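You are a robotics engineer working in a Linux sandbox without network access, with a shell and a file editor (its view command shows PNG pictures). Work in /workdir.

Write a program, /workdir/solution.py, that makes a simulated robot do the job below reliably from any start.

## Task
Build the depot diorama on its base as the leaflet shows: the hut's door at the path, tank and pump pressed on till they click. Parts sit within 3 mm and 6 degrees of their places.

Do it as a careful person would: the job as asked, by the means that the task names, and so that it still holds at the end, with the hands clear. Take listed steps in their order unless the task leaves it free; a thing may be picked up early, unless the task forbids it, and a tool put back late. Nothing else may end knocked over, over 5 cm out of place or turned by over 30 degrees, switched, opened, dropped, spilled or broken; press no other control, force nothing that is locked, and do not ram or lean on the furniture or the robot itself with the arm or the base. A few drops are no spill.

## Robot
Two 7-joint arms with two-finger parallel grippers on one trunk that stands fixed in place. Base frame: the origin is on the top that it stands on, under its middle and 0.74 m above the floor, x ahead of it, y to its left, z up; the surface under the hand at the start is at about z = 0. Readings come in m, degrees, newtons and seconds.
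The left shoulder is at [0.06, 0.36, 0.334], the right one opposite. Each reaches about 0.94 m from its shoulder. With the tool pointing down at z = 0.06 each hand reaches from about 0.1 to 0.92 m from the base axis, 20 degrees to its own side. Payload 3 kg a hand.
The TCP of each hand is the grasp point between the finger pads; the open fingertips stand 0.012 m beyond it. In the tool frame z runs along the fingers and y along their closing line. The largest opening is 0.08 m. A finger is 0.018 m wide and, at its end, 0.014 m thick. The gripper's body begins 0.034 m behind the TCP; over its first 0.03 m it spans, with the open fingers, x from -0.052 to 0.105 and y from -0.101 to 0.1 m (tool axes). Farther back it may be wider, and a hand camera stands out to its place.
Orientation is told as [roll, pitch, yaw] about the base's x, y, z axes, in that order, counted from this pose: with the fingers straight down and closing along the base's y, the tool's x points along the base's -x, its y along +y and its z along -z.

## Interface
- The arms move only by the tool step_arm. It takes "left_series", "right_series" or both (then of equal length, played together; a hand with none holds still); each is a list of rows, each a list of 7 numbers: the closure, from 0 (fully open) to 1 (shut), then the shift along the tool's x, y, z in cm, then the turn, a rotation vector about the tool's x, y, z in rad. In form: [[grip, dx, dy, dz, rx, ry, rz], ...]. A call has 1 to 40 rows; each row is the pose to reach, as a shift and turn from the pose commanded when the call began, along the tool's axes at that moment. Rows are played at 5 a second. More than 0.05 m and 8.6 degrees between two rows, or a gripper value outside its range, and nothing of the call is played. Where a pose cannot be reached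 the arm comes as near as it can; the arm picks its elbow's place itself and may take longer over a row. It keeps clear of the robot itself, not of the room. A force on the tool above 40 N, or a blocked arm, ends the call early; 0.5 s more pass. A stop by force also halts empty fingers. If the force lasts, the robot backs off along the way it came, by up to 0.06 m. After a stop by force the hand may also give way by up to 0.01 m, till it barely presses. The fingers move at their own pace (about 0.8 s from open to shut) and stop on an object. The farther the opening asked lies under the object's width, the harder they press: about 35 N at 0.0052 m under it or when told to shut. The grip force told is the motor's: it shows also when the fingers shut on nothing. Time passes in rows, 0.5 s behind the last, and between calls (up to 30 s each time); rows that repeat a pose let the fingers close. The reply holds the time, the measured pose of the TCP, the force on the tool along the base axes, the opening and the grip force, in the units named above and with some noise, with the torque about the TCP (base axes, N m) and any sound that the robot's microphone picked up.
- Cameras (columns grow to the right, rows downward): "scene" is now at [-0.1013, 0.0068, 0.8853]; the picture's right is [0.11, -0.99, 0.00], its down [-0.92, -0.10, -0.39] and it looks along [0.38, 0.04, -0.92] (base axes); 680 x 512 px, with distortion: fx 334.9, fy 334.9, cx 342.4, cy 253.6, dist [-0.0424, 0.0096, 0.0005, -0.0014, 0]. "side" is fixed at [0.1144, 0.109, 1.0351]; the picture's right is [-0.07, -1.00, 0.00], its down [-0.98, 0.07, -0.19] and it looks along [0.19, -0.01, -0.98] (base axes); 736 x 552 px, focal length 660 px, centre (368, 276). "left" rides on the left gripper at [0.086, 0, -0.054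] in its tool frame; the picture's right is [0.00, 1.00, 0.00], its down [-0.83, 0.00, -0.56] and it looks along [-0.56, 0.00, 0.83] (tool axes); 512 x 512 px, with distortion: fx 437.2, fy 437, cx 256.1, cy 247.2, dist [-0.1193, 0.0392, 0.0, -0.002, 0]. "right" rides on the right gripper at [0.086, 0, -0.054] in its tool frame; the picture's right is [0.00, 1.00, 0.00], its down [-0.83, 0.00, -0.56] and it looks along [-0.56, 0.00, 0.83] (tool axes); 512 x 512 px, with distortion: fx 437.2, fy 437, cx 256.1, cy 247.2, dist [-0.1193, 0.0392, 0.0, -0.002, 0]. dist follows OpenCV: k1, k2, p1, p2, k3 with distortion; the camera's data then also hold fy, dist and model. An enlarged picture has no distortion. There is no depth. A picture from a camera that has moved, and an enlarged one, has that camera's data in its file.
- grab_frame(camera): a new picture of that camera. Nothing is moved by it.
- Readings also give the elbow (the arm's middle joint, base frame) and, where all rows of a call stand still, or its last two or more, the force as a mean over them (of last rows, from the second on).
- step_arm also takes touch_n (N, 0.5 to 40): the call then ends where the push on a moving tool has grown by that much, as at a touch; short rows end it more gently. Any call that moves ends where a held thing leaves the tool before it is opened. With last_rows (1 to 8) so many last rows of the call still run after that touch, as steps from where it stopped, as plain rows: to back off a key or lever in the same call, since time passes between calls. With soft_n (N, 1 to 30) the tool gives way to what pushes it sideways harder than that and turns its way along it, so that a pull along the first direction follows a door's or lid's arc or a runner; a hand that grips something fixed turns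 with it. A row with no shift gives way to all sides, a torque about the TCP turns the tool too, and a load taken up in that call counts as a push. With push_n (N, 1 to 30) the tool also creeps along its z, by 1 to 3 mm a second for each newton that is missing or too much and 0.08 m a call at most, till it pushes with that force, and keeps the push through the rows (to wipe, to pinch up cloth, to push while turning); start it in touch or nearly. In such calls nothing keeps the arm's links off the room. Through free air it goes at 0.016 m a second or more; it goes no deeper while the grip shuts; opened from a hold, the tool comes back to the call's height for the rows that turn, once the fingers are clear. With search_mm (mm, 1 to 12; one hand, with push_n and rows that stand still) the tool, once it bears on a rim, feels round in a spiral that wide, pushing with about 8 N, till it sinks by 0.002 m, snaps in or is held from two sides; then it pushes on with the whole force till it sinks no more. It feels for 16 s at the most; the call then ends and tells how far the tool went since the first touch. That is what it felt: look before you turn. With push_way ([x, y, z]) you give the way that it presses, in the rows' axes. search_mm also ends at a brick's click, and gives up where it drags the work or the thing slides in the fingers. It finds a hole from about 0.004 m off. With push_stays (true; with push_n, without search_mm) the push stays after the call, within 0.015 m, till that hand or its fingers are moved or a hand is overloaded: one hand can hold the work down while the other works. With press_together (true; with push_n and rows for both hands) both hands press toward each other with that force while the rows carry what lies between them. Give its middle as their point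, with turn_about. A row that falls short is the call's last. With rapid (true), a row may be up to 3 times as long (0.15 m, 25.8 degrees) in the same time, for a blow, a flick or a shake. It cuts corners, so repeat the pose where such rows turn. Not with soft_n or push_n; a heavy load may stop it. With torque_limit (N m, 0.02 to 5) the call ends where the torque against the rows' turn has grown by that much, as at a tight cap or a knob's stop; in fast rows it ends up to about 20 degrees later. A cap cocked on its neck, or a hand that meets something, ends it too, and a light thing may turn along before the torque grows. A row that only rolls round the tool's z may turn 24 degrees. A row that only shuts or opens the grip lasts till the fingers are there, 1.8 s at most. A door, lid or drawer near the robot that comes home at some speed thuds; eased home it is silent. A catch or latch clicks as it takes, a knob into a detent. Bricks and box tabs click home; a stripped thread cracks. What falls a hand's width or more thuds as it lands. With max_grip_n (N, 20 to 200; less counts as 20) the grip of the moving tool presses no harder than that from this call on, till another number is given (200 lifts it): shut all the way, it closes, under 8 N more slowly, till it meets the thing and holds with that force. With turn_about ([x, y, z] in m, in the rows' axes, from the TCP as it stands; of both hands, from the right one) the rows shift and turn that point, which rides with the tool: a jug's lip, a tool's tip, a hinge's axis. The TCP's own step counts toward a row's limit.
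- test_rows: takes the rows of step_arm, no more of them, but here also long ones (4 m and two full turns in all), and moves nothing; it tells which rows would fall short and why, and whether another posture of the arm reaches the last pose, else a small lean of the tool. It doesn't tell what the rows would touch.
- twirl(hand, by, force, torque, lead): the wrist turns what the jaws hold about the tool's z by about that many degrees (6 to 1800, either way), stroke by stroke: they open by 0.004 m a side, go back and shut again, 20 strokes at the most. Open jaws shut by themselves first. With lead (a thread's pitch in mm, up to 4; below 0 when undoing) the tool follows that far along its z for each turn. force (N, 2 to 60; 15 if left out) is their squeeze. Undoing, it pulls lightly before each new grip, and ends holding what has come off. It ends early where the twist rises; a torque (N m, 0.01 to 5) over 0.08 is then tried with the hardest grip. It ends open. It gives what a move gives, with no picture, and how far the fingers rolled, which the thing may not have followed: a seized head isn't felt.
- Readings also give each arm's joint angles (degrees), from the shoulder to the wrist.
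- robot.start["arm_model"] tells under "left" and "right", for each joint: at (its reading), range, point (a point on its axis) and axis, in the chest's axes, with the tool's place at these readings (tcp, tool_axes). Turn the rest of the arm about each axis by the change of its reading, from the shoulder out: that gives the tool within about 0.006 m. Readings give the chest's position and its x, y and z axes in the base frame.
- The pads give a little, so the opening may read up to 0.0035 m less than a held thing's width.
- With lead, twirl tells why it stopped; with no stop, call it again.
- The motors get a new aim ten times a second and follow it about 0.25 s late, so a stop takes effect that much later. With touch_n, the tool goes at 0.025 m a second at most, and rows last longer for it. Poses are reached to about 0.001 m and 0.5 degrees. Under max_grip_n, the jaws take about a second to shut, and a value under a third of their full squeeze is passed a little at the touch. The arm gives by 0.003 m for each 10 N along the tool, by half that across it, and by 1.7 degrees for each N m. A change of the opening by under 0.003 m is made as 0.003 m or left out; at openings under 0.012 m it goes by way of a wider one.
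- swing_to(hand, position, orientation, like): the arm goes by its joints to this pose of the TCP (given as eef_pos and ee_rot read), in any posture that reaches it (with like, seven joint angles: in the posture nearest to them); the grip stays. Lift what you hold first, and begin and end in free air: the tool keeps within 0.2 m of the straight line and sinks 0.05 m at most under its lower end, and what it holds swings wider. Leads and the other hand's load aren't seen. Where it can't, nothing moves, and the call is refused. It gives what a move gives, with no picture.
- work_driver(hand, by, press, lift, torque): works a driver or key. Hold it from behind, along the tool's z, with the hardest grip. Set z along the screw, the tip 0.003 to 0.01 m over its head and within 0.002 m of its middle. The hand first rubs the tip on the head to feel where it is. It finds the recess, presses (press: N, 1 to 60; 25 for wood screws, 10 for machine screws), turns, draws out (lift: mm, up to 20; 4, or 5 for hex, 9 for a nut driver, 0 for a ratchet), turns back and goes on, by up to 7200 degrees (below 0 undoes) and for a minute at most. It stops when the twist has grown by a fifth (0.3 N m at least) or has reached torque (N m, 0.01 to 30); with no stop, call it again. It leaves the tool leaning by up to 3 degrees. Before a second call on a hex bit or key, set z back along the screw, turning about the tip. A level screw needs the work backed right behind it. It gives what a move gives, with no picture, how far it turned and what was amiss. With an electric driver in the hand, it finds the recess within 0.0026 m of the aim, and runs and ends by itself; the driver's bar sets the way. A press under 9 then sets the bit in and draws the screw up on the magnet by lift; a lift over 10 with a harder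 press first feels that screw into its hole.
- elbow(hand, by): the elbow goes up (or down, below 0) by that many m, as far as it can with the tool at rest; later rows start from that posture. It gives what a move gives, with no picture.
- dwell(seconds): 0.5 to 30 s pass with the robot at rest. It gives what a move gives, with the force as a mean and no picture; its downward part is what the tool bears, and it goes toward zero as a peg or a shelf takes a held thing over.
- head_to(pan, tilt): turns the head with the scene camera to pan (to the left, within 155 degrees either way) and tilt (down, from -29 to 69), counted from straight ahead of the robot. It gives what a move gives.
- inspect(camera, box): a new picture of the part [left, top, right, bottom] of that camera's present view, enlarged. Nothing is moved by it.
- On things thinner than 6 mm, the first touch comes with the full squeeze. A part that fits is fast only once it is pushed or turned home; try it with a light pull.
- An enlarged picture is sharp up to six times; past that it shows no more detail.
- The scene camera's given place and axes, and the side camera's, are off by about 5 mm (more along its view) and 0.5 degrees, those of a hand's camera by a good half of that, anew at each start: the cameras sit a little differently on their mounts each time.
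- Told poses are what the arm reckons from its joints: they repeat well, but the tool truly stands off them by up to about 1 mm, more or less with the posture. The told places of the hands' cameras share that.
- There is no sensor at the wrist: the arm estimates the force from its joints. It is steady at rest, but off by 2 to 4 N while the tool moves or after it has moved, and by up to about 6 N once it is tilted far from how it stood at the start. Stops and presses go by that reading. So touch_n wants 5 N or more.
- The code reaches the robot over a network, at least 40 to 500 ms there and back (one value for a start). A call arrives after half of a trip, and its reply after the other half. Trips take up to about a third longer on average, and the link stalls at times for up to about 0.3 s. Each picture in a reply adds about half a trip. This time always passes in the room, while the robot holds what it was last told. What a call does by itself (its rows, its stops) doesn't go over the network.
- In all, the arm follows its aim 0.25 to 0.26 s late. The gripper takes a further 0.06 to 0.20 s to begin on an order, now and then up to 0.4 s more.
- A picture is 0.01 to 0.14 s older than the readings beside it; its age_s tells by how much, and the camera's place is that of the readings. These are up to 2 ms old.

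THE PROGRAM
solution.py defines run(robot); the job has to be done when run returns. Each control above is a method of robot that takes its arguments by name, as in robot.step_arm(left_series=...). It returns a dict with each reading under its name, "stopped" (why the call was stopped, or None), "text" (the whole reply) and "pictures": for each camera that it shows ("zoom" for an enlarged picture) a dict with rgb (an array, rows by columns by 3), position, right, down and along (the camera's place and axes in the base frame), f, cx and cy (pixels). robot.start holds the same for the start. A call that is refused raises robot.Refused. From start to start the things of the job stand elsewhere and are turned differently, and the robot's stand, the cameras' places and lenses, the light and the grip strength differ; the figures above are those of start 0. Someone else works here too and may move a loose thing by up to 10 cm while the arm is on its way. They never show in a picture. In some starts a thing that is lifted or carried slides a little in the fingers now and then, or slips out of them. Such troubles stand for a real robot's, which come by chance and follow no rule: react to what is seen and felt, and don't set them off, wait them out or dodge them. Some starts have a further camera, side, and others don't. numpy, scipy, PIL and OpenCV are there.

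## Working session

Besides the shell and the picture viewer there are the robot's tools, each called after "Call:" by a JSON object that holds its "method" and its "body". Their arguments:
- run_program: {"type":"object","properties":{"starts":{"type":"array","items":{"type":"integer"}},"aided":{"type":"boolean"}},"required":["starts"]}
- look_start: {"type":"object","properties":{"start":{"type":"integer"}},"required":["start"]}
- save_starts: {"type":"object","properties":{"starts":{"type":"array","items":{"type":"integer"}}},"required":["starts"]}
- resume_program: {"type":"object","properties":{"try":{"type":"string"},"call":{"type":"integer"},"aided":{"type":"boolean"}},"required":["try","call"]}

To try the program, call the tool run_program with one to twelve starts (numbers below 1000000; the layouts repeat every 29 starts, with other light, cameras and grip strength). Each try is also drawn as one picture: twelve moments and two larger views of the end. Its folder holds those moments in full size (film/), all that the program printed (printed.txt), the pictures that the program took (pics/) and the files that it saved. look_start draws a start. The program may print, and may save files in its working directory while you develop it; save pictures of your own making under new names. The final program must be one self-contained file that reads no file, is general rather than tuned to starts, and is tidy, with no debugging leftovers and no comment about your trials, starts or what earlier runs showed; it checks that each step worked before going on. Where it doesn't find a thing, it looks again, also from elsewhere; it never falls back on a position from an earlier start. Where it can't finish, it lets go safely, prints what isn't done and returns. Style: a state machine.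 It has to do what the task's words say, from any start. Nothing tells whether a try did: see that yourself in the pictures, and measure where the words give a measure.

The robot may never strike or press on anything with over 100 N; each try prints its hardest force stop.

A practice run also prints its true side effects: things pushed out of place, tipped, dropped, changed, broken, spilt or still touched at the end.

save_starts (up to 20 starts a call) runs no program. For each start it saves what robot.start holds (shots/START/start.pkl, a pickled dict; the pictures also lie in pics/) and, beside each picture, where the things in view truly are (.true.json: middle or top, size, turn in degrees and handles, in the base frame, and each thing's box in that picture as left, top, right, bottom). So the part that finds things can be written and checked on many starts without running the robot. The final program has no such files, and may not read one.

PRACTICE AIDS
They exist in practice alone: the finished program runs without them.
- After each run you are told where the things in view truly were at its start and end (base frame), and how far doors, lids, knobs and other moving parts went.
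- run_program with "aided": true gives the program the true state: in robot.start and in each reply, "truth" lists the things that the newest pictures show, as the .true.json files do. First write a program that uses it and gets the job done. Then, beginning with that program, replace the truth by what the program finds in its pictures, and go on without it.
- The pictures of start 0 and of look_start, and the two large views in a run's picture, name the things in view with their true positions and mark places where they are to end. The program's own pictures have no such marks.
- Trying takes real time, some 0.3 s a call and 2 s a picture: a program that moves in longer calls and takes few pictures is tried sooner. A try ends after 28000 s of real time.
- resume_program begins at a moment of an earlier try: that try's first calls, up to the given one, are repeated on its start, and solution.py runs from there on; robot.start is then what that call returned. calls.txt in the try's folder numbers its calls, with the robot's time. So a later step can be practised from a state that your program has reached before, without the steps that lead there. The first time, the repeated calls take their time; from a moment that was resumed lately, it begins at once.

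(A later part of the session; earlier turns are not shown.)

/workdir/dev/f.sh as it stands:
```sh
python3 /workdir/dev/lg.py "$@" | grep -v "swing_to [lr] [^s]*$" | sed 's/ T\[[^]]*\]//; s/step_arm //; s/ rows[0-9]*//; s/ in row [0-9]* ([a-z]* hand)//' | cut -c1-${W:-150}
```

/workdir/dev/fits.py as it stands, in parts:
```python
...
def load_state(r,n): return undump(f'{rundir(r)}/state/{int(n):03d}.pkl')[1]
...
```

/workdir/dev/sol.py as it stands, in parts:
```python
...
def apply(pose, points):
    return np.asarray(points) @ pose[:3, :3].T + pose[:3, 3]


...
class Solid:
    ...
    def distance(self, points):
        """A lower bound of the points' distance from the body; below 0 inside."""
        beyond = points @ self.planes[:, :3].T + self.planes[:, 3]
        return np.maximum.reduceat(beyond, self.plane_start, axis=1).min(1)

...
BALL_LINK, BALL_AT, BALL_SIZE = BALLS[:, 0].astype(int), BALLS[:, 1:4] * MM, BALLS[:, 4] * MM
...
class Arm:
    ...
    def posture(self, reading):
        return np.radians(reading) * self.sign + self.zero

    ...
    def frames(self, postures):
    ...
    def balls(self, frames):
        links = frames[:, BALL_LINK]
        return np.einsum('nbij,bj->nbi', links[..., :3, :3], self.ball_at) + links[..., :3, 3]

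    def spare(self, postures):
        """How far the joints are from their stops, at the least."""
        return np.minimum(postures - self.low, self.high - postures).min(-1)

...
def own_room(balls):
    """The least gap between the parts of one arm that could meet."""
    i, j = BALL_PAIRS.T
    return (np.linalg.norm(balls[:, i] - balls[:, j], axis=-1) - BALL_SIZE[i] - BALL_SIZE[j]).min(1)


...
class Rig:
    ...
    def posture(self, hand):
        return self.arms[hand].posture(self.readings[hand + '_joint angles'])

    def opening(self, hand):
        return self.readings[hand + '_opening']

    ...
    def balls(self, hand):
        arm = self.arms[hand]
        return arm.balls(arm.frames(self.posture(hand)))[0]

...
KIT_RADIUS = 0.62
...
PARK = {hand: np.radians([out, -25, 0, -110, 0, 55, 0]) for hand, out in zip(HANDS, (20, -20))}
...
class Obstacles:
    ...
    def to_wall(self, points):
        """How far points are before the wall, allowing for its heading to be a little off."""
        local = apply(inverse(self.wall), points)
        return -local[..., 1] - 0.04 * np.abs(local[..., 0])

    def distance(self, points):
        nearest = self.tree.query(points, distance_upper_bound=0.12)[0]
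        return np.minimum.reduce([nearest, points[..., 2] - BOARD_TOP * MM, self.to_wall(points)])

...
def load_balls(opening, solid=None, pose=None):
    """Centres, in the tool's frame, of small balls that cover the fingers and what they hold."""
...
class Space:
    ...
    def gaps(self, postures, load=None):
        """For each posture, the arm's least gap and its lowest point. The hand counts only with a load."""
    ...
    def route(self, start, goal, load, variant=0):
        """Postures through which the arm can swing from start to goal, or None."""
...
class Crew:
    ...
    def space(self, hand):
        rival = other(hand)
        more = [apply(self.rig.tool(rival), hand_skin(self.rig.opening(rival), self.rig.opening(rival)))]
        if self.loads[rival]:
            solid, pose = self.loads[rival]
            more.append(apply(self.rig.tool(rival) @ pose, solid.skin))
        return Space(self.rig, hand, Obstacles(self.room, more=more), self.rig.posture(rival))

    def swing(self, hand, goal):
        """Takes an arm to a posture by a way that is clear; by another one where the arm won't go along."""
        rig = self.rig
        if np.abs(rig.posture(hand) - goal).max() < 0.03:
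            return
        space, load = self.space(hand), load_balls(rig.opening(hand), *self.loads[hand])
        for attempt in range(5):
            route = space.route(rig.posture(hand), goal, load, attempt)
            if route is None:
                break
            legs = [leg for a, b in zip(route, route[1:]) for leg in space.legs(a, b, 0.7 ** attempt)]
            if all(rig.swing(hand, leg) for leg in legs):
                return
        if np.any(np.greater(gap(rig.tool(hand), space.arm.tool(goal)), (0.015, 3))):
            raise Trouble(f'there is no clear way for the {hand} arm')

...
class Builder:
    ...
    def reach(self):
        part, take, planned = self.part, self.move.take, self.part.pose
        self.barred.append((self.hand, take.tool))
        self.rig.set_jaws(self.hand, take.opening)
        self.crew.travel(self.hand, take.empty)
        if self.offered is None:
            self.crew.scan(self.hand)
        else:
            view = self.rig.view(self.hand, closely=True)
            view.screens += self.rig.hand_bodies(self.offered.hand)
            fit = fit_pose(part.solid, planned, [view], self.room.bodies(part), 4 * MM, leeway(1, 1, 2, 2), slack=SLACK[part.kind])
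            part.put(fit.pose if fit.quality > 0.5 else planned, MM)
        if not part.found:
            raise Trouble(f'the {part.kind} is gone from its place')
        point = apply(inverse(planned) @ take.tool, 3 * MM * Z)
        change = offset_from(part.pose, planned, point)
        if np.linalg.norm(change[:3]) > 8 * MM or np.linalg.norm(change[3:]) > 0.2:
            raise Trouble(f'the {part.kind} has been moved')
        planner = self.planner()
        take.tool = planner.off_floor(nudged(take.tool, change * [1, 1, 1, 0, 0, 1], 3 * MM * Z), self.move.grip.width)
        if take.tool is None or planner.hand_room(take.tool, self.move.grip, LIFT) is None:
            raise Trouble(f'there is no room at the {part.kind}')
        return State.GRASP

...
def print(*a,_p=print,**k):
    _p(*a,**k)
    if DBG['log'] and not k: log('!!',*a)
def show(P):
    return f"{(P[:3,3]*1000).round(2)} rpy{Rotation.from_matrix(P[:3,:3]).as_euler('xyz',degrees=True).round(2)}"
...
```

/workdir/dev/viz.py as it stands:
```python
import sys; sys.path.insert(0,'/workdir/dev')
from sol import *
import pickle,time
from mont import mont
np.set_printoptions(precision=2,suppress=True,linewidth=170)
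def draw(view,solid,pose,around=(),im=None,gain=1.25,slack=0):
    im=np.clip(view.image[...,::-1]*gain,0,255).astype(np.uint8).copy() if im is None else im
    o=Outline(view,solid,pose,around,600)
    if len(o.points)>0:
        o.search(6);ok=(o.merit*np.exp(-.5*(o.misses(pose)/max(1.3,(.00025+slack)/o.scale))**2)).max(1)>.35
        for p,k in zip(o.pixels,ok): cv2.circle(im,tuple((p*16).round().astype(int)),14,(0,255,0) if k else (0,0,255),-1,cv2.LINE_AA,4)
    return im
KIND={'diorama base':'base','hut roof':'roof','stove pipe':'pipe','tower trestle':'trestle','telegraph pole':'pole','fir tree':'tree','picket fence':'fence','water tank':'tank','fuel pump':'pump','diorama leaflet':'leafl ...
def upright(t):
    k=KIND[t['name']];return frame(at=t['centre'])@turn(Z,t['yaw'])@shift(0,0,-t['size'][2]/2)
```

```bash
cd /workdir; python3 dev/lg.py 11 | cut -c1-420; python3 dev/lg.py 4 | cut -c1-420
```

```text
 SLIDE[5]
[8] t=128 LOCATE: l2.9/23/23 ![12]stopped (left hand): the held thing left the tool; the comma ![14]the window wall is not where it was seen. ![16]the window wall is nowhere to be seen. ![18]the window wall is nowhere to be seen.
[21] t=573 LOCATE: l2.3/30/30 sf-0.5  [0.3 -0.3 1.] 
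[32] t=625 LOCATE: l2.7/31/30 W[38][-1. -0.4 -0.5] sf-0.7  [0.3 -0.2 0.5] 
[46] t=690 LOCATE: l3.9/15/15 R[50] R[50] R[50] sf-0.2  [0.4 -0.4 0.4] 
[57] t=745 LOCATE: r0.6/0/0 sf0.3  [0.4 -0.8 0.3] 
[68] t=798 LOCATE: r0.4/1/0 W[72][0.2 0.1 20.2] sf-3.5  [0.1 -0.3 0.9] 
[80] t=859 LOCATE: l4.4/16/38 W[86][1.3 0.2 -1.] OFFER[89] r1.5/52/7 sf-0.7  [0. 0.3 0.3] 
[100] t=965 LOCATE: r0.6/1/0 W[106][-0.4 0.4 0.6] sf0.6  [0.2 0.1 0.5] 
[114] t=1035 LOCATE: r3.9/30/30 W[120][-0.7 0.3 -0.5] sf-0.7  [0.2 0.5 0.3] 
[128] t=1098 LOCATE: r2.1/8/8 sf-1.1  [0.3 -0.2 0.6] 
[139] t=1147 LOCATE: r2.8/7/7 sf-0.0  [0. 0.1 0.3] 
[150] t=1187 LOCATE: ![150]the window wall is not where it was seen. ![152]the window wall is not where it was seen. ![154]the window wall is nowhere to be seen. ![156]the window wall is nowhere to be seen.
[159] t=1557 INSPECT:
[161] t=1576 INSPECT:
[162] t=1576 FINISH: ![162]window wall, roof, pipe.

[4] t=32 LOCATE: l0.3/3/0 ![8]stopped (left hand): the held thing left the tool; the comma ![11]no grip on the window wall has room. l0.1/3/0 ![14]no grip on the window wall has room. l0.1/3/0 ![17]no grip on the window wall has room. l0.1/3/0
[20] t=68 LOCATE: r0.5/0/0 sf-0.3  [0.1 0.1 0.6] 
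[31] t=111 LOCATE: r0.3/1/0 S sf0.6  [0.1 0.1 0.3] 
[42] t=150 LOCATE: r0.3/0/0 sf-0.2  [0.3 0.1 1.] 
[53] t=188 LOCATE: l0.6/7/7 sf-0.9  [0.5 -1.1 0.7] 
[64] t=239 LOCATE: l0.7/8/7 sf0.8  [0.3 0.3 0.5] 
[75] t=275 LOCATE: l4.1/5/66 OFFER[81] r2.3/47/15 sf-0.2  [0. 0.3 0.2] 
[92] t=344 LOCATE: r0.3/0/0 W[98][0. -0. 0.2] sf-0.9  [0.1 0.3 0.7] 
[106] t=406 LOCATE: r0.1/0/0 W[112][-1.1 0.2 0.7] sf0.3  [0.5 -0.2 0.6] 
[120] t=456 LOCATE: l1.3/8/7 sf-0.0  [0.4 0.1 0.4] 
[131] t=503 LOCATE: l3.1/7/7 sf0.5  [0.5 0.3 0.8] 
[142] t=536 LOCATE: l5.6/41/38 REST[148] l1.8/0/0 W[155][-0.3 -0.1 0.5] REST[158] r11.7/21/27 OFFER[165] l8.6/76/15 S sf-0.5  [0.3 0.4 0.8] unfelt
[176] t=726 LOCATE: r0.7/0/0 ![182]the right hand was stopped on its way. W[186][-1. -0.1 0.4] ![189]the right hand was stopped on its way. W[193][-5.7 -1.5 3.6] ![196]the right hand was stopped on its way. W[200][-9.8 1.6 0.6] sf0.8  [0.4 0.6 0.3] 
[208] t=848 LOCATE: l3.9/20/67 W[214][0.3 0.2 -0.3] sf-1.4  [0.5 -0.2 0.6] unfelt
[222] t=908 INSPECT:
[224] t=926 INSPECT:
[225] t=926 FINISH: ![225]!! The diorama is built.
```

View /workdir/runs/020_start4/film.png

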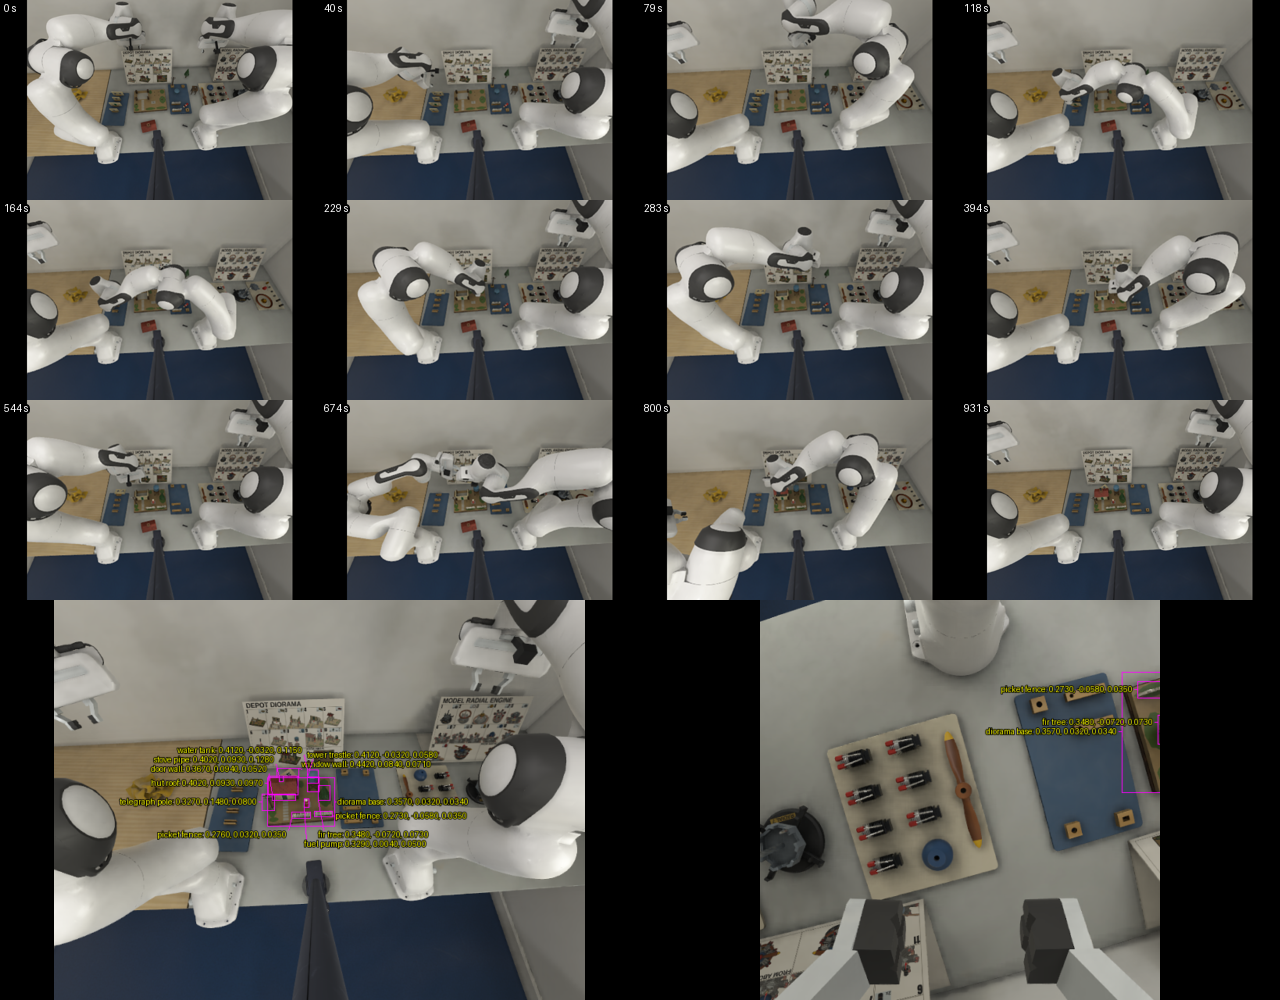

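```bash
cd /workdir; python3 dev/lg.py 11 11-14 | grep -v "fit#" | cut -c1-190 | head -40; echo; python3 dev/lg.py 4 7-11 | cut -c1-170 | grep -v "review" | head -40
```

```text
[11] GRASP window wall call=45 t=152 cpu=104
 46 step_arm l [400.23 612.9 98.93] F[-0.8 3.6 -0.9] o17.0 rows3 T[-0.29 0.05 0.15] 
 47 step_arm {'touch_n': 7} l [401.13 596.6 59.23] F[-1.2 3. -2.] o17.0 rows9 T[-0.47 -0.03 -0.03] 
 48 step_arm l [400.83 596.9 58.93] F[-1.6 0.9 0.] o5.1 rows3 T[-0.01 -0.05 -0.13] 
 49 step_arm {'touch_n': 25} l [401.23 596.6 94.63] F[1.3 0.6 -1.3] o5.1 rows8 T[-0.04 0.2 -0.05] 
[12] CARRY window wall call=50 t=160 cpu=104
 51 swing_to l [400.19 596.74 254.04] F[-1.3 2.9 -2.8] o5.1 dq1 
 52 swing_to l [382.89 835.23 328.42] F[-0.4 1.6 -1.3] o0.0 dq3 stopped (left hand): the held thing left the tool {'heard': 'thud', 'stopped (left hand)': 'the held thing left the tool; the 
!! Could not bring it to its goal: stopped (left hand): the held thing left the tool; the commanded pose is now the measured one.
 move seat left cost 2.6 lean 23/23 w5.3 open17 grip [0.87 -0.13 51.35] rpy[179.69 -22.9 -179.95]
[13] RECOVER window wall call=52 t=166 cpu=106
[14] LOCATE window wall call=52 t=166 cpu=106
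 53 swing_to l [364.28 806.68 287.96] F[-0.3 2.8 -0.8] o0.0 dq1 
 55 swing_to l [407.43 625.48 416.4] F[-0.7 2.7 -1.4] o0.0 dq6 
 56 swing_to l [331.76 459.09 547.81] F[0.8 3.1 0.1] o0.0 dq0 
 58 inspect {'camera': 'scene', 'box': [250, 229, 526, 437]} {'2.39 times; it has an f, cx and cy of its own': ''}
 59 inspect {'camera': 'scene', 'box': [172, 180, 393, 346]} {'3.03 times; it has an f, cx and cy of its own': ''}
 60 inspect {'camera': 'scene', 'box': [321, 176, 537, 339]} {'3.07 times; it has an f, cx and cy of its own': ''}
 61 inspect {'camera': 'scene', 'box': [241, 137, 421, 271]} {'3.73 times; it has an f, cx and cy of its own': ''}
 64 swing_to l [318.31 661.22 418.93] F[-2.8 1.7 0.] o0.0 dq2 
 65 swing_to l [164.91 806.87 287.08] F[-1.2 1.7 -1.] o0.0 dq3 
 67 swing_to l [466.07 841.63 264.81] F[-1.1 3.4 -3.6] o0.0 dq1 
 69 swing_to l [344.49 641.16 287.54] F[-0.4 3.4 -3.] o0.0 dq0 
 71 swing_to l [219.12 661.44 287.52] F[-0.9 1.5 0.1] o0.0 dq1 
 73 swing_to l [467.86 641.46 264.41] F[-2.2 3.3 0.] o0.0 dq6 
 75 swing_to l [252.73 793.71 277.2] F[-0.5 3.6 -1.1] o0.0 dq5 
 76 swing_to l [4.68 807.48 287.49] F[-1.4 0.8 -2.] o0.0 dq0 
 78 swing_to l [283.16 659.34 297.85] F[-1. 3.2 -1.2] o0.0 dq0 
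 79 swing_to l [350.3 420.64 287.86] F[-0.3 4.2 0.1] o0.0 dq1 
 81 swing_to l [233.02 609.48 287.79] F[0.3 3. -0.5] o0.0 dq0 
 82 swing_to l [4.9 677.22 288.31] F[-0.6 1.8 0.7] o0.0 dq1 
 84 swing_to l [155.74 660.6 253.35] F[-1.1 4.8 0.3] o0.0 dq1 
 85 swing_to l [272.55 594.78 225.26] F[-2.1 3.9 -0.9] o0.0 dq3 
 87 swing_to l [483.65 500.15 264.21] F[-0.7 3.4 0.] o0.0 dq1 
 89 swing_to l [342.91 652.29 262.66] F[1.4 2.6 -0.5] o0.0 dq0 
 90 swing_to l [165.91 710.6 256.96] F[0.2 3. -0.4] o0.0 dq1 
 91 swing_to l [-104.56 594.01 226.28] F[-2.5 1.9 -1.1] o0.0 dq3 
 93 swing_to l [41.47 671.19 243.2] F[-0.9 4.1 -0.1] o0.0 dq2 
 94 swing_to l [219.88 655.49 256.] F[-0.9 2.4 -0.8] o0.0 dq3 
 95 swing_to l [371.27 537.79 262.7] F[-0.8 1.8 -1.2] o0.0 dq0 

[7] GRASP window wall call=19 t=49 cpu=28
 20 step_arm l [448.16 306.2 94.63] F[0.8 -0.2 2.1] o16.8 rows3 T[0.18 -0.11 0.03] 
 21 step_arm {'touch_n': 7} l [446.16 307.6 52.93] F[0. -1.8 1.5] o16.8 rows9 T[0.27 -0.21 0.05] 
 22 step_arm l [446.36 307.6 52.93] F[0.4 -1.4 1.3] o4.9 rows3 T[0.26 -0.21 0.11] 
 23 step_arm {'touch_n': 25} l [445.96 307.1 87.53] F[0.8 0. 1.5] o4.9 rows7 T[0.16 -0.03 -0.02] 
 fit#0 fit_held window wall q=0.72 n=151 d=[0.19 -0.25 0.04] [-0.12 -0.2 0.01]
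[8] CARRY window wall call=24 t=56 cpu=28
 25 swing_to l [455.69 307.96 157.76] F[0.1 -1.1 0.6] o0.0 dq17 stopped (left hand): the held thing left the tool {'stopped (left hand)': 'the held thing left the tool; t
!! Could not bring it to its goal: stopped (left hand): the held thing left the tool; the commanded pose is now the measured one.
 move seat left cost 0.1 lean 3/0 w5.4 open17 grip [-0.9 -0.16 44.95] rpy[179.94 0.3 -179.84]
[9] RECOVER window wall call=25 t=58 cpu=28
[10] LOCATE window wall call=25 t=58 cpu=28
 26 swing_to l [432.62 341.93 287.89] F[-0.5 -1. 1.2] o0.0 dq0 
 fit#0 fitted base q=0.85 n=268 d=[-1.07 0.45 0.36] [0.03 0.17 0.11]
 fit#1 fitted hut board q=0.63 n=583 d=[-2.62 -0.05 -0.25] [-0.1 -0.03 0.1]
 fit#2 fitted end wall q=0.87 n=125 d=[-2.04 0.33 -0.21] [-0.12 -0.63 0.05]
 fit#3 fitted end wall q=0.87 n=123 d=[-4.94 0.8 0.05] [-0.97 -6.55 0.05]
 fit#4 fitted end wall q=0.85 n=138 d=[0.87 -0.27 -0.05] [0.25 5.27 0.05]
 fit#5 fitted end wall q=0.80 n=139 d=[-3.06 0.46 0.63] [-0.35 -0.42 -0.27]
 fit#6 fitted end wall q=0.40 n=137 d=[-7.18 0.96 1.65] [-2.78 2.83 -5.93]
 fit#7 fitted end wall q=0.80 n=141 d=[-0.08 0.09 0.89] [0.57 5.46 -0.28]
 fit#8 fitted door wall q=0.75 n=148 d=[-3.52 0.59 0.23] [0.03 0.57 -0.32]
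 fit#9 fitted door wall q=0.75 n=159 d=[-6.45 1.04 0.41] [-0.91 -5.3 -0.25]
 fit#10 fitted door wall q=0.76 n=157 d=[-0.59 0.24 0.43] [0.98 6.42 -0.32]
 fit#11 fitted window wall q=0.81 n=236 d=[-0.72 0.65 5.98] [1.88 13.08 0.44]
 fit#12 fitted window wall q=0.69 n=276 d=[-0.16 1.5 6.66] [4.42 10.1 1.67]
 fit#13 fitted window wall q=0.81 n=230 d=[-0.1 0.13 7.07] [0.57 7.7 0.41]
 fit#14 fitted window wall q=0.80 n=235 d=[-2.9 1.72 5.92] [1.36 13.11 -4.5]
 fit#15 fitted window wall q=0.68 n=274 d=[-2.36 2.59 6.57] [3.87 10.36 -3.24]
 fit#16 fitted window wall q=0.80 n=230 d=[-2.37 1.27 7.07] [0.3 7.44 -4.54]
 fit#17 fitted window wall q=0.02 n=292 d=[1.23 -0.25 0.] [0.08 0.71 -0.88]
 fit#18 fitted window wall q=0.02 n=327 d=[-0.09 -1.2 -0.27] [-0.1 -0.49 0.25]
 fit#19 fitted window wall q=0.02 n=336 d=[-1.88 -0.94 5.76] [-0.68 -0.13 -3.61]
 fit#20 fitted window wall q=0.02 n=307 d=[0.88 -0.15 -0.06] [0.61 0.46 -0.56]
 fit#21 fitted window wall q=0.02 n=314 d=[-0.28 -1. -0.28] [-0.19 -0.09 1.49]
 fit#22 fitted window wall q=0.02 n=336 d=[-3.26 -1.4 5.65] [0.03 -0.46 3.02]
 fit#23 fitted window wall q=0.21 n=290 d=[-0.62 -2.96 0.01] [3.37 -0.04 0.41]
 fit#24 fitted window wall q=0.13 n=249 d=[-0.72 -3.01 -0.19] [-0.07 0.36 0.41]
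 fit#25 fitted window wall q=0.21 n=294 d=[0.22 -3.21 5.7] [6.61 -0.23 0.41]
 fit#26 fitted window wall q=0.19 n=318 d=[-0.8 -2.95 0.01] [3.22 0.05 0.41]
```

```bash
cd /workdir; W=170 sh dev/f.sh 4 143-175 | grep -v "review\|fit_held" | head -120
```

```text
[143] PLAN window wall call=346 t=536 cpu=75
 move rest left cost 5.6 lean 41/38 w56.0 open68 grip [34.48 -10.51 28.] rpy[-90. -0. -37.5]
[144] REACH window wall call=346 t=536 cpu=78
 347 l [273.73 -21.43 111.22] F[-0.1 -0.1 1.7] o68.4 
 fit#0 fitted window wall q=0.80 n=615 d=[2.01 -0.02 -1.28] [2.95 7.83 1.14]
 fit#1 fitted window wall q=0.80 n=618 d=[1.68 -0.09 -4.13] [3.73 13.53 0.99]
 fit#2 fitted window wall q=0.80 n=606 d=[2.69 -0.07 1.96] [2.1 2.58 1.29]
[145] GRASP window wall call=352 t=547 cpu=78
 353 l [490.28 287.3 53.5] F[-0.3 0.9 1.8] o68.4 
 354 {'touch_n': 7} l [482.08 261.9 23.3] F[0.1 0.8 2.7] o68.4 stopped: touch 
 355 l [482.08 261.9 23.2] F[0.1 0.9 2.4] o54.5 
 356 {'touch_n': 25} l [482.88 261.9 58.] F[-1.1 0. -0.3] o54.5 
[146] CARRY window wall call=357 t=555 cpu=78
 move rest left cost 0.8 lean 41/38 w56.6 open68 grip [33.74 -12.05 27.71] rpy[-89.95 0.09 -37.64]
[147] EYE window wall call=361 t=562 cpu=78
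[148] REST window wall call=362 t=562 cpu=79
 363 {'touch_n': 6} l [116.6 -73.51 23.] F[-2. -2. 2.6] o54.5 
 364 {'touch_n': 5} l [116.3 -74.11 18.6] F[-1.7 -1.9 4.] o54.5 stopped: touch 
 365 l [116.3 -74.21 18.4] F[-1.4 -2.2 3.4] o68.7 
 366 l [141.3 -100.51 66.8] F[0.4 -1.6 1.2] o68.7 
 fit#0 fitted window wall q=0.85 n=613 d=[0.74 -0.6 -2.16] [5.15 -4.92 0.47]
 fit#1 fitted window wall q=0.85 n=617 d=[0.58 -0.68 1.23] [1.6 -1.27 0.45]
 fit#2 fitted window wall q=0.85 n=615 d=[0.6 -0.68 -4.87] [9.38 -8.92 0.46]
[149] LOCATE window wall call=367 t=570 cpu=79
[150] PLAN window wall call=367 t=570 cpu=79
 move shift left cost 1.8 lean 0/0 w57.6 open70 grip [-0. -10.06 26.74] rpy[82.86 4.63 179.4]
[151] REACH window wall call=367 t=570 cpu=82
 368 l [140.94 -100.63 66.24] F[0.2 -1.3 1.1] o68.7 
 fit#0 fitted window wall q=0.79 n=646 d=[0.98 -0.04 1.08] [-5.02 3.23 -0.53]
 fit#1 fitted window wall q=0.79 n=646 d=[0.71 -0.49 4.19] [-9.27 7.31 -0.61]
 fit#2 fitted window wall q=0.79 n=648 d=[1.04 0.19 -2.05] [-0.76 -0.85 -0.46]
[152] GRASP window wall call=373 t=582 cpu=82
 374 l [142.22 -99.31 56.6] F[-0.5 -0.6 1.7] o68.7 
 375 {'touch_n': 7} l [142.42 -98.81 14.1] F[1.7 -0.6 1.2] o68.7 
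 376 l [142.52 -98.71 14.4] F[1.6 -0.9 1.5] o54.8 
 377 {'touch_n': 25} l [142.32 -98.31 49.4] F[1.5 -1. 0.9] o54.8 
[153] CARRY window wall call=378 t=590 cpu=82
 move shift left cost 0.3 lean 0/1 w58.4 open70 grip [-0.48 -10.21 27.13] rpy[83.34 4.9 179.91]
[154] EYE window wall call=379 t=592 cpu=82
[155] WITNESS window wall call=380 t=592 cpu=83
 384 inspect {'camera': 'right', 'box': [154, 143, 345, 334]} {'2.65 times; it has an f, cx and cy of its own': ''}
 fit#0 side_views fingers q=0.67 n=259 d=[-2.55 1.85 -1.14] [0. 0.03 0.17]
 witness [-0.28 -0.2 0.1]mm [-0.88 0.03 0.03]deg foot [-0.3 -0.1 0.5]
[156] CARRY window wall call=384 t=598 cpu=89
 move shift left cost 0.3 lean 0/2 w58.5 open70 grip [-0.87 -10.38 27.39] rpy[84.48 4.65 179.98]
[157] EYE window wall call=388 t=612 cpu=89
[158] REST window wall call=389 t=612 cpu=89
 390 {'touch_n': 6} l [140.83 -99.29 25.3] F[-0.6 -1.4 1.3] o54.8 
 391 {'touch_n': 5} l [140.43 -99.39 16.6] F[0.4 -0.8 1.4] o54.8 
 392 l [140.43 -99.39 16.6] F[0.5 -0.6 1.9] o70.8 
 393 l [139.83 -100.19 76.6] F[0. 0.1 1.8] o70.8 
 fit#0 fitted window wall q=0.80 n=697 d=[0.7 -0.82 -1.94] [-5.74 -1.7 2.98]
 fit#1 fitted window wall q=0.79 n=697 d=[0.83 -1.33 1.15] [-11.6 -1.97 2.88]
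 fit#2 fitted window wall q=0.80 n=699 d=[0.58 -0.61 -5.06] [0.13 -1.44 3.07]
[159] LOCATE window wall call=394 t=620 cpu=89
[160] PLAN window wall call=394 t=620 cpu=90
 move offer right cost 11.7 lean 21/27 w56.0 open68 grip [37.34 11.26 28.] rpy[-90. -0. 157.5]
[161] REACH window wall call=394 t=620 cpu=100
 395 r [332.55 -458.69 547.58] F[1.6 2.3 0.4] o68.1 
 fit#0 fitted window wall q=0.84 n=621 d=[-0.21 -0.56 -0.29] [7.74 1.54 0.89]
 fit#1 fitted window wall q=0.83 n=618 d=[-0.27 -0.8 2.92] [2.35 1.24 0.82]
 fit#2 fitted window wall q=0.83 n=621 d=[-0.14 -0.63 -3.15] [13.51 1.88 0.97]
[162] GRASP window wall call=404 t=645 cpu=100
 405 r [193.21 -99. 55.21] F[2. 0.3 1.7] o68.1 
 406 {'touch_n': 7} r [177.01 -98.5 16.41] F[1.4 1. 2.] o68.1 
 407 r [177.11 -98.5 16.41] F[1.4 0.8 2.] o54.5 
 408 {'touch_n': 25} r [176.41 -98.9 51.91] F[0.3 0.8 -0.5] o54.5 
[163] CARRY window wall call=409 t=653 cpu=100
 move offer right cost 1.0 lean 21/27 w56.8 open68 grip [37.68 13. 27.61] rpy[-89.45 -0.72 158.01]
[164] EYE window wall call=413 t=662 cpu=101
[165] OFFER window wall call=414 t=662 cpu=102
[166] PLAN window wall call=414 t=662 cpu=102
 move seat left cost 8.6 lean 76/15 w5.4 open17 grip [29.78 0. 48.9] rpy[-180. 15. 0.]
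[167] REACH window wall call=414 t=662 cpu=102
 415 l [331.1 459.2 547.52] F[-0.2 -0.1 1.7] o17.1 
 fit#0 reach window wall q=0.89 n=101 d=[0.9 -0.24 -0.86] [1.43 -0.55 1.44]
[168] GRASP window wall call=421 t=674 cpu=103
 422 l [420.1 61.62 315.4] F[-1.4 3.2 1.9] o17.1 
 423 {'touch_n': 7} l [409.1 21.92 305.7] F[-2.1 2.7 1.3] o17.1 
 424 l [409.1 21.82 305.3] F[-1.8 2.6 1.4] o4.9 
 425 r [343.25 -2.49 311.98] F[1.6 -2.7 -0.8] o68.4 
 426 r [320.25 -17.39 366.08] F[1.4 -1.7 -0.3] o68.4 
[169] CARRY window wall call=429 t=688 cpu=103
 move seat left cost 5.0 lean 76/15 w5.5 open17 grip [28.93 0.05 49.04] rpy[-179.75 14.94 0.28]
[170] EYE window wall call=435 t=699 cpu=105
 fit#7 follow base q=0.77 n=277 d=[-0.76 0.71 0.29] [-0.01 0.06 -0.07]
[171] AIM window wall call=436 t=699 cpu=105
 437 {'touch_n': 9} l [435.45 120.17 125.59] F[1.1 0.1 1.6] o4.9 
 439 inspect {'camera': 'left', 'box': [96, 127, 410, 441]} {'1.57 times; it has an f, cx and cy of its own': ''}
 fit#2 follow base q=0.73 n=354 d=[-0.01 0.02 0.06] [0.01 0.15 -0.05]
 440 {'touch_n': 9} l [435.45 120.08 118.04] F[1.5 0. 0.9] o4.9 
[172] INSERT window wall call=440 t=704 cpu=106
 441 {'touch_n': 6} l [436.05 119.88 115.04] F[0.8 0.1 2.4] o4.9 stopped: touch 
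 442 {'push_n': 12, 'search_mm': 2} l [435.95 123.64 82.41] F[-0.6 -0.1 2.1] o4.9 stopped: it sank and bears again, or is held from two sides {'the left tool went since t
 443 {'touch_n': 10} l [435.75 123.64 93.81] F[0.3 -0.6 0.9] o4.9 
 shortfall -0.5
[173] RELEASE window wall call=443 t=722 cpu=106
 444 l [435.75 123.64 93.71] F[0.2 -0.4 1.4] o18.0 
 445 l [436.55 148.84 149.01] F[0.3 -0.1 1.4] o18.0 
 on seat [3.65 0.01 26.7]mm [-14.35 -0.39 178.88]deg [0.8 26.3 9.2] False
[174] CHECK window wall call=445 t=726 cpu=106
 fit#0 follow base q=0.71 n=228 d=[-0.03 0.06 -0.25] [-0.05 -0.15 -0.03]
 fit#1 seated window wall q=0.80 n=101 d=[-0.34 0.06 0.39] [-0.79 0.24 0.01]
 fit#2 seated window wall q=0.74 n=157 d=[0.19 -0.22 3.54] [-0.98 -0.43 0.14]
 on seat [0.35 -0.45 0.4]mm [1.26 -0.33 -179.99]deg [0.3 0.4 0.8] False
[175] CHOOSE window wall call=446 t=726 cpu=106
```

```bash
cd /workdir; rm -f /tmp/o.png; cd dev; python3 fits.py 4 174:1 174:2 10:11 222:1; cat fits.py; W=170 sh f.sh 4 222-224 | head -20
```

```text
"""python3 dev/fits.py RUN n:k[:view] ... -> /tmp/o.png overlays of logged fits"""
from viz import *
import glob
def rundir(r): return glob.glob(f'/workdir/runs/*{r}')[-1] if 'start' in r else sorted(glob.glob(f'/workdir/runs/*_start{r}'))[-1]
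def load_fit(r,n,k):
    f=undump(f'{rundir(r)}/state/{int(n):03d}_fits.pkl')[int(k)]
    for v,e in zip(f['views'],f['eyes']): v.camera.correction=inverse(v.told)@e
    return f
def load_state(r,n): return undump(f'{rundir(r)}/state/{int(n):03d}.pkl')[1]
if __name__=='__main__':
    ims=[];r=sys.argv[1]
    for a in sys.argv[2:]:
        if ':' not in a: r=a;continue
        n,k,*v=a.split(':');f=load_fit(r,n,k);ims.append(draw(f['views'][int(v[0]) if v else 0],f['solid'],f['pose'],f['around'],slack=f['k'].get('slack',0)))
    mont(ims,'/tmp/o.png',min(len(ims),3 if len(ims)!=4 else 4),380 if len(ims)==4 else 500)
[222] INSPECT call=568 t=908 cpu=119
 fit#0 fitted base q=0.87 n=303 d=[-1.44 -0.53 0.23] [0.04 0.02 -0.25]
 fit#1 fitted yard board q=0.92 n=403 d=[-1.03 -1.45 0.31] [0. -0.15 0.14]
 fit#2 fitted hut board q=0.76 n=308 d=[-2.98 -3.35 -0.23] [-0. -0.02 0.11]
 fit#3 fitted leaflet q=0.72 n=325 d=[-2.62 -5.6 2.82] [-0.25 0.28 -0.41]
 fit#4 follow base q=0.86 n=526 d=[-1.38 -0.45 0.09] [0.03 0.04 -0.22]
 fit#5 seated end wall q=0.00 n=0 d=[0. 0. 0.] [0. 0. 0.]
 fit#6 seated end wall q=0.00 n=0 d=[0. 0. 0.] [0. 0. 0.]
 fit#7 fitted base q=0.82 n=201 d=[-0.63 1.58 -0.18] [0.1 0.14 -0.04]
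 fit#8 fitted yard board q=0.80 n=96 d=[-1.32 2.4 -0.82] [-0.07 0.09 -0.01]
 fit#9 follow base q=0.80 n=353 d=[-0.58 1.67 0.02] [0.04 0.13 -0.03]
 fit#10 seated end wall q=0.78 n=114 d=[0.09 -0.26 -0.11] [-0.06 0.08 0.11]
 fit#11 seated end wall q=0.79 n=90 d=[0.06 -0.39 -0.12] [-0.89 0.17 -0.99]
 fit#12 follow base q=0.87 n=462 d=[0.69 -1.67 -0.24] [-0.05 -0.12 0.03]
 fit#13 seated end wall q=0.00 n=0 d=[0. 0. 0.] [0. 0. 0.]
 fit#14 seated end wall q=0.00 n=0 d=[0. 0. 0.] [0. 0. 0.]
 fit#15 fitted base q=0.62 n=200 d=[1.56 1.99 -0.03] [0.08 -0.03 -0.04]
 fit#16 fitted hut board q=0.80 n=401 d=[2.4 1.67 0.96] [0.06 -0.18 -0.09]
 fit#17 follow base q=0.60 n=362 d=[0.01 -0.01 0.15] [-0.02 0.01 -0.03]
 fit#18 seated end wall q=0.59 n=105 d=[-0.37 0.26 0.67] [-0.06 -0.15 -0.62]
```

View /tmp/o.png

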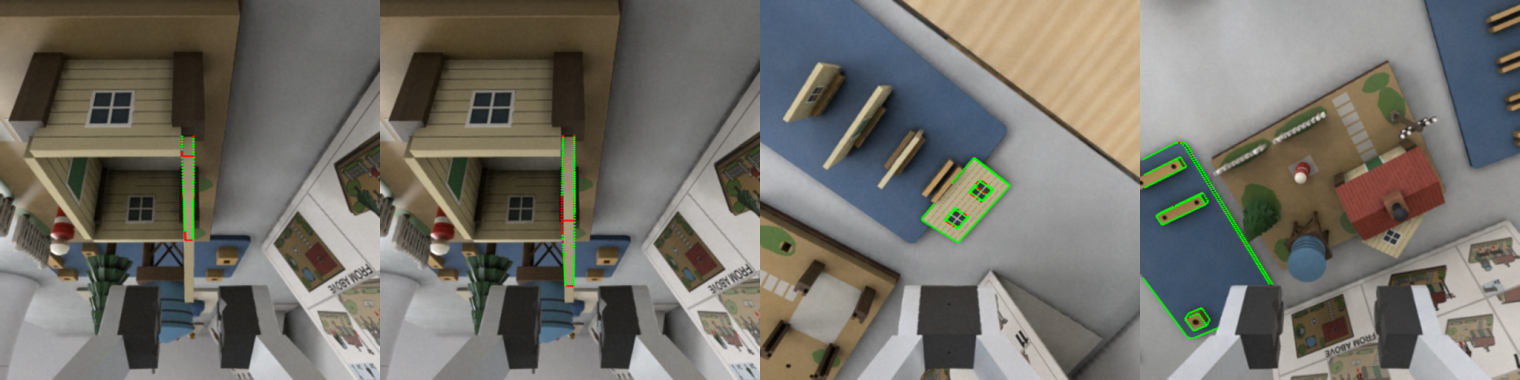

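```bash
cd /workdir
for s in 12 2 6; do python3 dev/lg.py $s | grep '!\[\|REST\|PRESS\| S ' | sed 's/there is no clear way for the//g; s/the pump sits badly in the fingers/badly/g;s/there is no room at the/noroom/g' | cut -c1-700; echo; done
```

```text
[104] t=604 LOCATE: r4.4/26/26 W[110][0.6 -0.4 -0.2] ![111]badly. ![113]badly. ![115]badly. ![117]badly.
[170] t=940 LOCATE: r6.7/7/38 W[176][1. 0.1 -0.9] OFFER[179] l6.9/67/22 ![181]noroom pump. W[185][0.9 -0.3 -0.7] OFFER[188] l6.6/105/30 ![190]noroom pump. W[194][0.5 0. -1.] OFFER[197] l5.9/69/30 ![199]noroom pump. W[203][1.1 -0.2 -0.9] OFFER[206] l8.7/92/22 ![208]noroom pump. W[212][0.2 0. -0.4] OFFER[215] l4.3/35/22 sf-1.6  [0.2 0.3 0.3] 
[229] t=1328 FINISH: ![229]!! The diorama is built.

[15] t=83 LOCATE: l1.1/15/15 S sf-0.1  [0.5 -0.1 0.4] 
[104] t=501 LOCATE: l7.3/41/45 ![108] left arm. ![110] left arm. ![112] left arm. ![114] left arm. ![116] left arm. ![118] left arm. ![120] left arm. ![122] left arm. W[126][0.3 -0.2 -1.2] REST[129]
[145] t=641 LOCATE: r1.0/7/7 ![147]the pole has been moved. r1.0/8/7 W[155][0. 0.2 0.7] ![158] left arm. W[158][0. 0. 0.] ![162] left arm. W[162][0. 0. 0.] ![166] left arm. W[166][0. 0. 0.] ![170] left arm. W[170][0. 0. 0.] ![174] left arm. W[174][0. 0. 0.] ![178] left arm. W[178][0. 0. 0.] ![182] left arm. W[182][0. 0. 0.] ![186] left arm. W[186][0. 0. 0.]
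[211] t=835 LOCATE: l5.7/6/38 W[217][0.2 -0. -0.4] OFFER[220] r4.5/68/23 ![222]noroom pump. W[226][1.1 0.1 -0.9] OFFER[229] r5.5/67/23 ![231]noroom pump. W[235][1.2 0.1 -0.7] OFFER[238] r6.8/98/23 ![240]noroom pump. W[244][1. 0.2 -0.9] OFFER[247] r7.7/92/23 ![249]noroom pump. W[253][0.1 -0.1 -0.3] OFFER[256] r3.2/35/23 sf-0.1  [0.2 0.3 0.2] 
[267] t=1120 LOCATE: r1.3/8/8 ![269]the pole has been moved. r1.1/8/8 W[277][0. -0.2 1.] S sf-0.6  [0.2 0.3 0.5] 
[288] t=1250 FINISH: ![288]!! The diorama is built.

[51] t=230 LOCATE: l1.3/15/15 ![53]the roof has been moved. l0.8/0/0 sf0.1  [0.6 0.4 0.1] 
[111] t=484 LOCATE: r6.4/11/9 ![113]noroom pump. l11.5/46/45 W[121][0.2 -0.5 0.4] R[122] R[122] sf-2.0  [0.3 -0.1 0.5] 
[157] t=737 LOCATE: r3.2/15/15 S sf-1.9  [0.6 -0.1 1.2] unfelt
[182] t=892 FINISH: ![182]!! The diorama is built.
```

```bash
cd /workdir/dev; W=170 sh f.sh 2 107-109 157-158 | grep -v "fit_held" | head -30; cat > tmp1.py <<'EOF'
from fits import *
b=load_state('2',110);rig=b.rig;crew=b.crew
print(np.degrees(rig.posture('left')).round(),np.degrees(b.move.leave.laden).round(),np.degrees(rig.posture('right')).round())
sp=crew.space('left');load=load_balls(rig.opening('left'),*crew.loads['left'])
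print(sp.gaps(np.array([rig.posture('left'),b.move.leave.laden]),load))
def detail(sp,q,load):
    fr=sp.arm.frames([q]);balls=sp.arm.balls(fr);held=apply(fr[0,-1],load)
    print(' own',own_room(balls),'balls',(sp.obstacles.distance(balls[0])-BALL_SIZE)[BALL_LINK>=2].min(),'held',sp.obstacles.distance(held).min()-.011,'wall',(sp.obstacles.to_wall(balls[0])-BALL_SIZE).min(),'rival',(cdist(balls[0],sp.rival)-BALL_SIZE-BALL_SIZE[:,None]).min(), show(fr[0,-1]),'spare',sp.arm.spare(np.array([q])))
detail(sp,rig.posture('left'),load);detail(sp,b.move.leave.laden,load)
for a,c in((rig.posture('left'),PARK['left']),(b.move.leave.laden,PARK['left'])):
    print([sp.route(a,c,load,v) is not None for v in range(3)])
b=load_state('2',162);rig=b.rig;crew=b.crew
print(np.degrees(rig.posture('left')).round(),np.degrees(rig.posture('right')).round())
sp=crew.space('left');load=load_balls(rig.opening('left'));detail(sp,rig.posture('left'),load)
EOF
python3 tmp1.py
```

```text
[107] GRASP pump call=289 t=512 cpu=69
 290 l [144.19 -30.62 48.52] F[-0.6 -2.2 0.1] o34.5 
 291 {'touch_n': 7} l [132.69 -6.42 15.52] F[-0.6 -1.8 1.5] o34.5 
 292 l [132.29 -6.22 15.82] F[-1.1 -1.4 0.9] o16.3 
 293 {'touch_n': 25} l [132.09 -6.32 51.12] F[-0.3 1.8 1.5] o16.3 
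[108] CARRY pump call=294 t=520 cpu=69
!! Could not bring it to its goal: there is no clear way for the left arm.
 move seat left cost 4.9 lean 41/47 w19.1 open35 grip [-4.8 0.21 41.54] rpy[-175.56 47.05 -175.4]
[109] RECOVER pump call=294 t=520 cpu=71
[157] EYE pole call=379 t=691 cpu=103
[158] WITNESS pole call=380 t=691 cpu=103
 387 inspect {'camera': 'left', 'box': [186, 164, 325, 302]} {'3.66 times; it has an f, cx and cy of its own': ''}
 fit#0 side_views fingers q=0.00 n=0 d=[0. 0. 0.] [0. 0. 0.]
!! Could not see from the side how it sits in the fingers: there is no clear way for the left arm.
 witness [0. 0. 0.]mm [0. 0. -0.]deg foot [0. 0. 0.]
[ -58.   27.  -17. -131.   -0.  116.  -12.] [-153.   77.   56. -169. -103.  155.  -29.] [ -20.  -25.    0. -110.    0.   55.   -0.]
(array([0.02, 0.02]), array([0.04, 0.06]))
 own [0.06] balls 0.018147861136631162 held 0.029474962822575796 wall 0.42927528533672504 rival 0.10094235076828016 [132.33  -5.84  51.18] rpy[-179.96  -41.04  116.33] spare [0.75]
 own [0.06] balls 0.04455380327812235 held 0.024857132227493094 wall 0.32222678080611467 rival 0.2974653586294985 [360.93 257.46 111.74] rpy[-175.74   47.01 -145.71] spare [0.09]
[True, True, True]
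[False, True, False]
[  21.  -25.   -1. -110.    0.   55.    0.] [  58.   10.   24. -136.    5.  144. -104.]
 own [0.07] balls 0.017203971696356582 held 0.37118940083697255 wall 0.24306329989482317 rival 0.020368663605867907 [331.3  459.02 547.99] rpy[ 179.82  -30.1  -160.09] spare [0.94]
```

```bash
cd /workdir/dev; W=150 sh f.sh 2 145-151 | grep "pole\|^\[" | head -24; W=150 sh f.sh 6 53-53 | grep "roof" | head; W=170 sh f.sh 12 105-111 | grep -v "fitted" | head -34; cat why3.py
```

```text
[145] LOCATE call=354 t=641 cpu=98
[146] PLAN pole call=354 t=641 cpu=98
[147] REACH pole call=354 t=641 cpu=98
 fit#5 fitted pole q=0.12 n=312 d=[-0.05 -4.57 -0.12] [-0.32 1.2 -1.19]
 fit#6 fitted pole q=0.10 n=318 d=[-1.39 -0.2 -0.21] [1.1 3.88 -4.44]
 fit#7 fitted pole q=0.73 n=317 d=[-1.54 -2.29 0.71] [0.62 6.04 2.49]
!! Could not go to the part and check that it is still there: the pole has been moved.
[148] RECOVER pole call=358 t=648 cpu=98
[149] LOCATE pole call=358 t=648 cpu=98
[150] PLAN pole call=358 t=648 cpu=98
[151] REACH pole call=358 t=648 cpu=99
 fit#4 fitted pole q=0.75 n=310 d=[0.01 0.19 -0.01] [-0.06 0.01 0.17]
 fit#5 fitted pole q=0.19 n=342 d=[-2.89 0.5 -0.01] [0.4 0.27 4.12]
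 fit#6 fitted pole q=0.10 n=307 d=[3.05 0.03 -0.04] [0.85 -1.76 2.83]
[53] REACH roof call=137 t=234 cpu=42
 fit#0 fitted roof q=0.02 n=272 d=[-2.37 0.6 -0.24] [0.03 0.39 -1.62]
 fit#1 fitted roof q=0.92 n=177 d=[-1.07 -0.87 0.7] [0.39 -0.14 4.22]
!! Could not go to the part and check that it is still there: the roof has been moved.
[105] PLAN pump call=305 t=604 cpu=100
 move shift right cost 4.4 lean 26/26 w54.8 open67 grip [-5.96 10.74 28.98] rpy[99. -14.84 63.27]
[106] REACH pump call=305 t=604 cpu=107
 306 r [331.61 -458.69 547.32] F[-0.8 1.4 -0.2] o67.3 
[107] GRASP pump call=314 t=628 cpu=108
 315 r [124.21 214.83 51.86] F[-0.3 -0.5 1.7] o67.3 
 316 {'touch_n': 7} r [118.01 233.23 16.16] F[-2.4 2.1 1.] o67.3 
 317 r [118. 232.83 15.96] F[-1.7 2.1 0.4] o50.7 
 318 {'touch_n': 25} r [117.7 232.53 51.06] F[-1.4 1.3 -0.4] o50.7 
 fit#0 fit_held pump q=0.69 n=68 d=[-0.57 -1.1 -1.24] [-3.67 -1.88 1.12]
[108] CARRY pump call=319 t=638 cpu=108
 move shift right cost 2.1 lean 26/30 w53.1 open67 grip [-7.22 10.54 28.15] rpy[99.96 -15.81 58.82]
[109] EYE pump call=322 t=645 cpu=108
 fit#0 fit_held pump q=0.65 n=179 d=[-0.71 -0.07 0.65] [0.73 3.36 -1.03]
 fit#1 fit_held pump q=0.66 n=180 d=[-1.17 -0.32 -0.12] [1.33 -1.65 -0.67]
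 fit#2 fit_held pump q=0.65 n=180 d=[1.56 0.69 5.09] [0.29 -0.24 -0.63]
 fit#3 fit_held pump q=0.66 n=179 d=[3.57 1.25 -3.16] [-0.76 1.33 -0.71]
 fit#4 fit_held pump q=0.66 n=177 d=[-5.88 -1.89 2.91] [0.82 -0.92 -0.59]
 fit#5 fit_held pump q=0.65 n=179 d=[0.32 0.2 -0.02] [1.06 -5.25 -0.68]
 fit#6 fit_held pump q=0.65 n=179 d=[-1.21 -0.28 3.15] [-2.46 7.69 -0.78]
[110] WITNESS pump call=323 t=645 cpu=108
 329 inspect {'camera': 'left', 'box': [206, 197, 303, 295]} {'5.21 times; it has an f, cx and cy of its own': ''}
 fit#0 side_views fingers q=0.59 n=425 d=[0.79 -0.11 -0.01] [-0.08 0.01 0.03]
 fit#1 fit_held pump q=0.65 n=493 d=[0.47 0.59 -0.31] [3.01 -3.44 -0.2]
 fit#2 fit_held pump q=0.65 n=480 d=[0.46 0.59 -0.24] [3.8 -4.76 -0.31]
 fit#3 fit_held pump q=0.65 n=479 d=[3.25 1.64 4.96] [3.13 -3.87 -0.29]
 fit#4 fit_held pump q=0.64 n=500 d=[5.25 2.19 -3.24] [-1.43 2.43 -0.27]
 fit#5 fit_held pump q=0.64 n=480 d=[-4.49 -1.03 2.77] [3.33 -4.14 -0.32]
 fit#6 fit_held pump q=0.64 n=482 d=[2.04 1.16 -0.17] [4.64 -10.01 -0.3]
 fit#7 fit_held pump q=0.64 n=501 d=[0.34 0.61 3.01] [-3.26 9.14 -0.31]
 witness [-0.17 -0.14 -0.53]mm [1.64 4.22 -0.64]deg foot [0.6 -0.4 -0.2]
[111] CARRY pump call=329 t=656 cpu=109
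!! Could not bring it to its goal: the pump sits badly in the fingers.
 move shift right cost 2.1 lean 26/30 w53.1 open67 grip [-7.22 10.54 28.15] rpy[99.96 -15.81 58.82]
"""python3 dev/why3.py START:n ... : why a logged PLAN state has no grip"""
from why import *
from fits import load_state
def atseat(pl):
    g=pl.seats()
    for point,line,width,c,_ in HOLDS[pl.part.kind]:
        if c is NEVER: continue
        along=X if line is Z else -Z;sq=frame(np.c_[np.cross(line,along),line,along]);out=''
        for tilt,flip,k in itertools.product(np.arange(-75,76,7.5),(0,180) if point[0] else (0,),(-1,-2)):
            grip=Grip(pl.part.solid,shift(*np.multiply(point,MM))@turn(line,tilt)@sq@turn(Z,flip)@shift(z=-3*MM));T=g.poses[k]@grip.pose
            if not grip.possible or not pl.hand_room(T,grip,g.lift): continue
            out+=f' {tilt:.0f}/{flip//180}{-k}:'
            for h,sp in pl.spaces.items():
                q=sp.arm.solve(T);out+=h[0]+('-' if not len(q) else 'OK' if pl.stop(h,T,grip,g.lift) else f'{sp.gaps(q)[0].max()*1000:.0f}')
        print(' ',point,width,out[:300])
if __name__=='__main__':
    ims=[]
    for a in sys.argv[1:]:
        b=load_state(*a.split(':'));pl=b.planner();part=b.part;print(a,part.kind,show(part.pose),'base',show(b.room.base.pose))
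        for g in (pl.seats(),pl.offers('left' if part.centre[1]>.1 else 'right'),pl.rests()): why(pl,part.pose,g)
        if FOLDS[part.kind]: atseat(pl)
        ims+=[top(b.room,part.centre,.25),top(b.room,pl.seats().poses[0,:3,3],.3)]
    cv2.imwrite('/tmp/o.png',np.hstack(ims))
```

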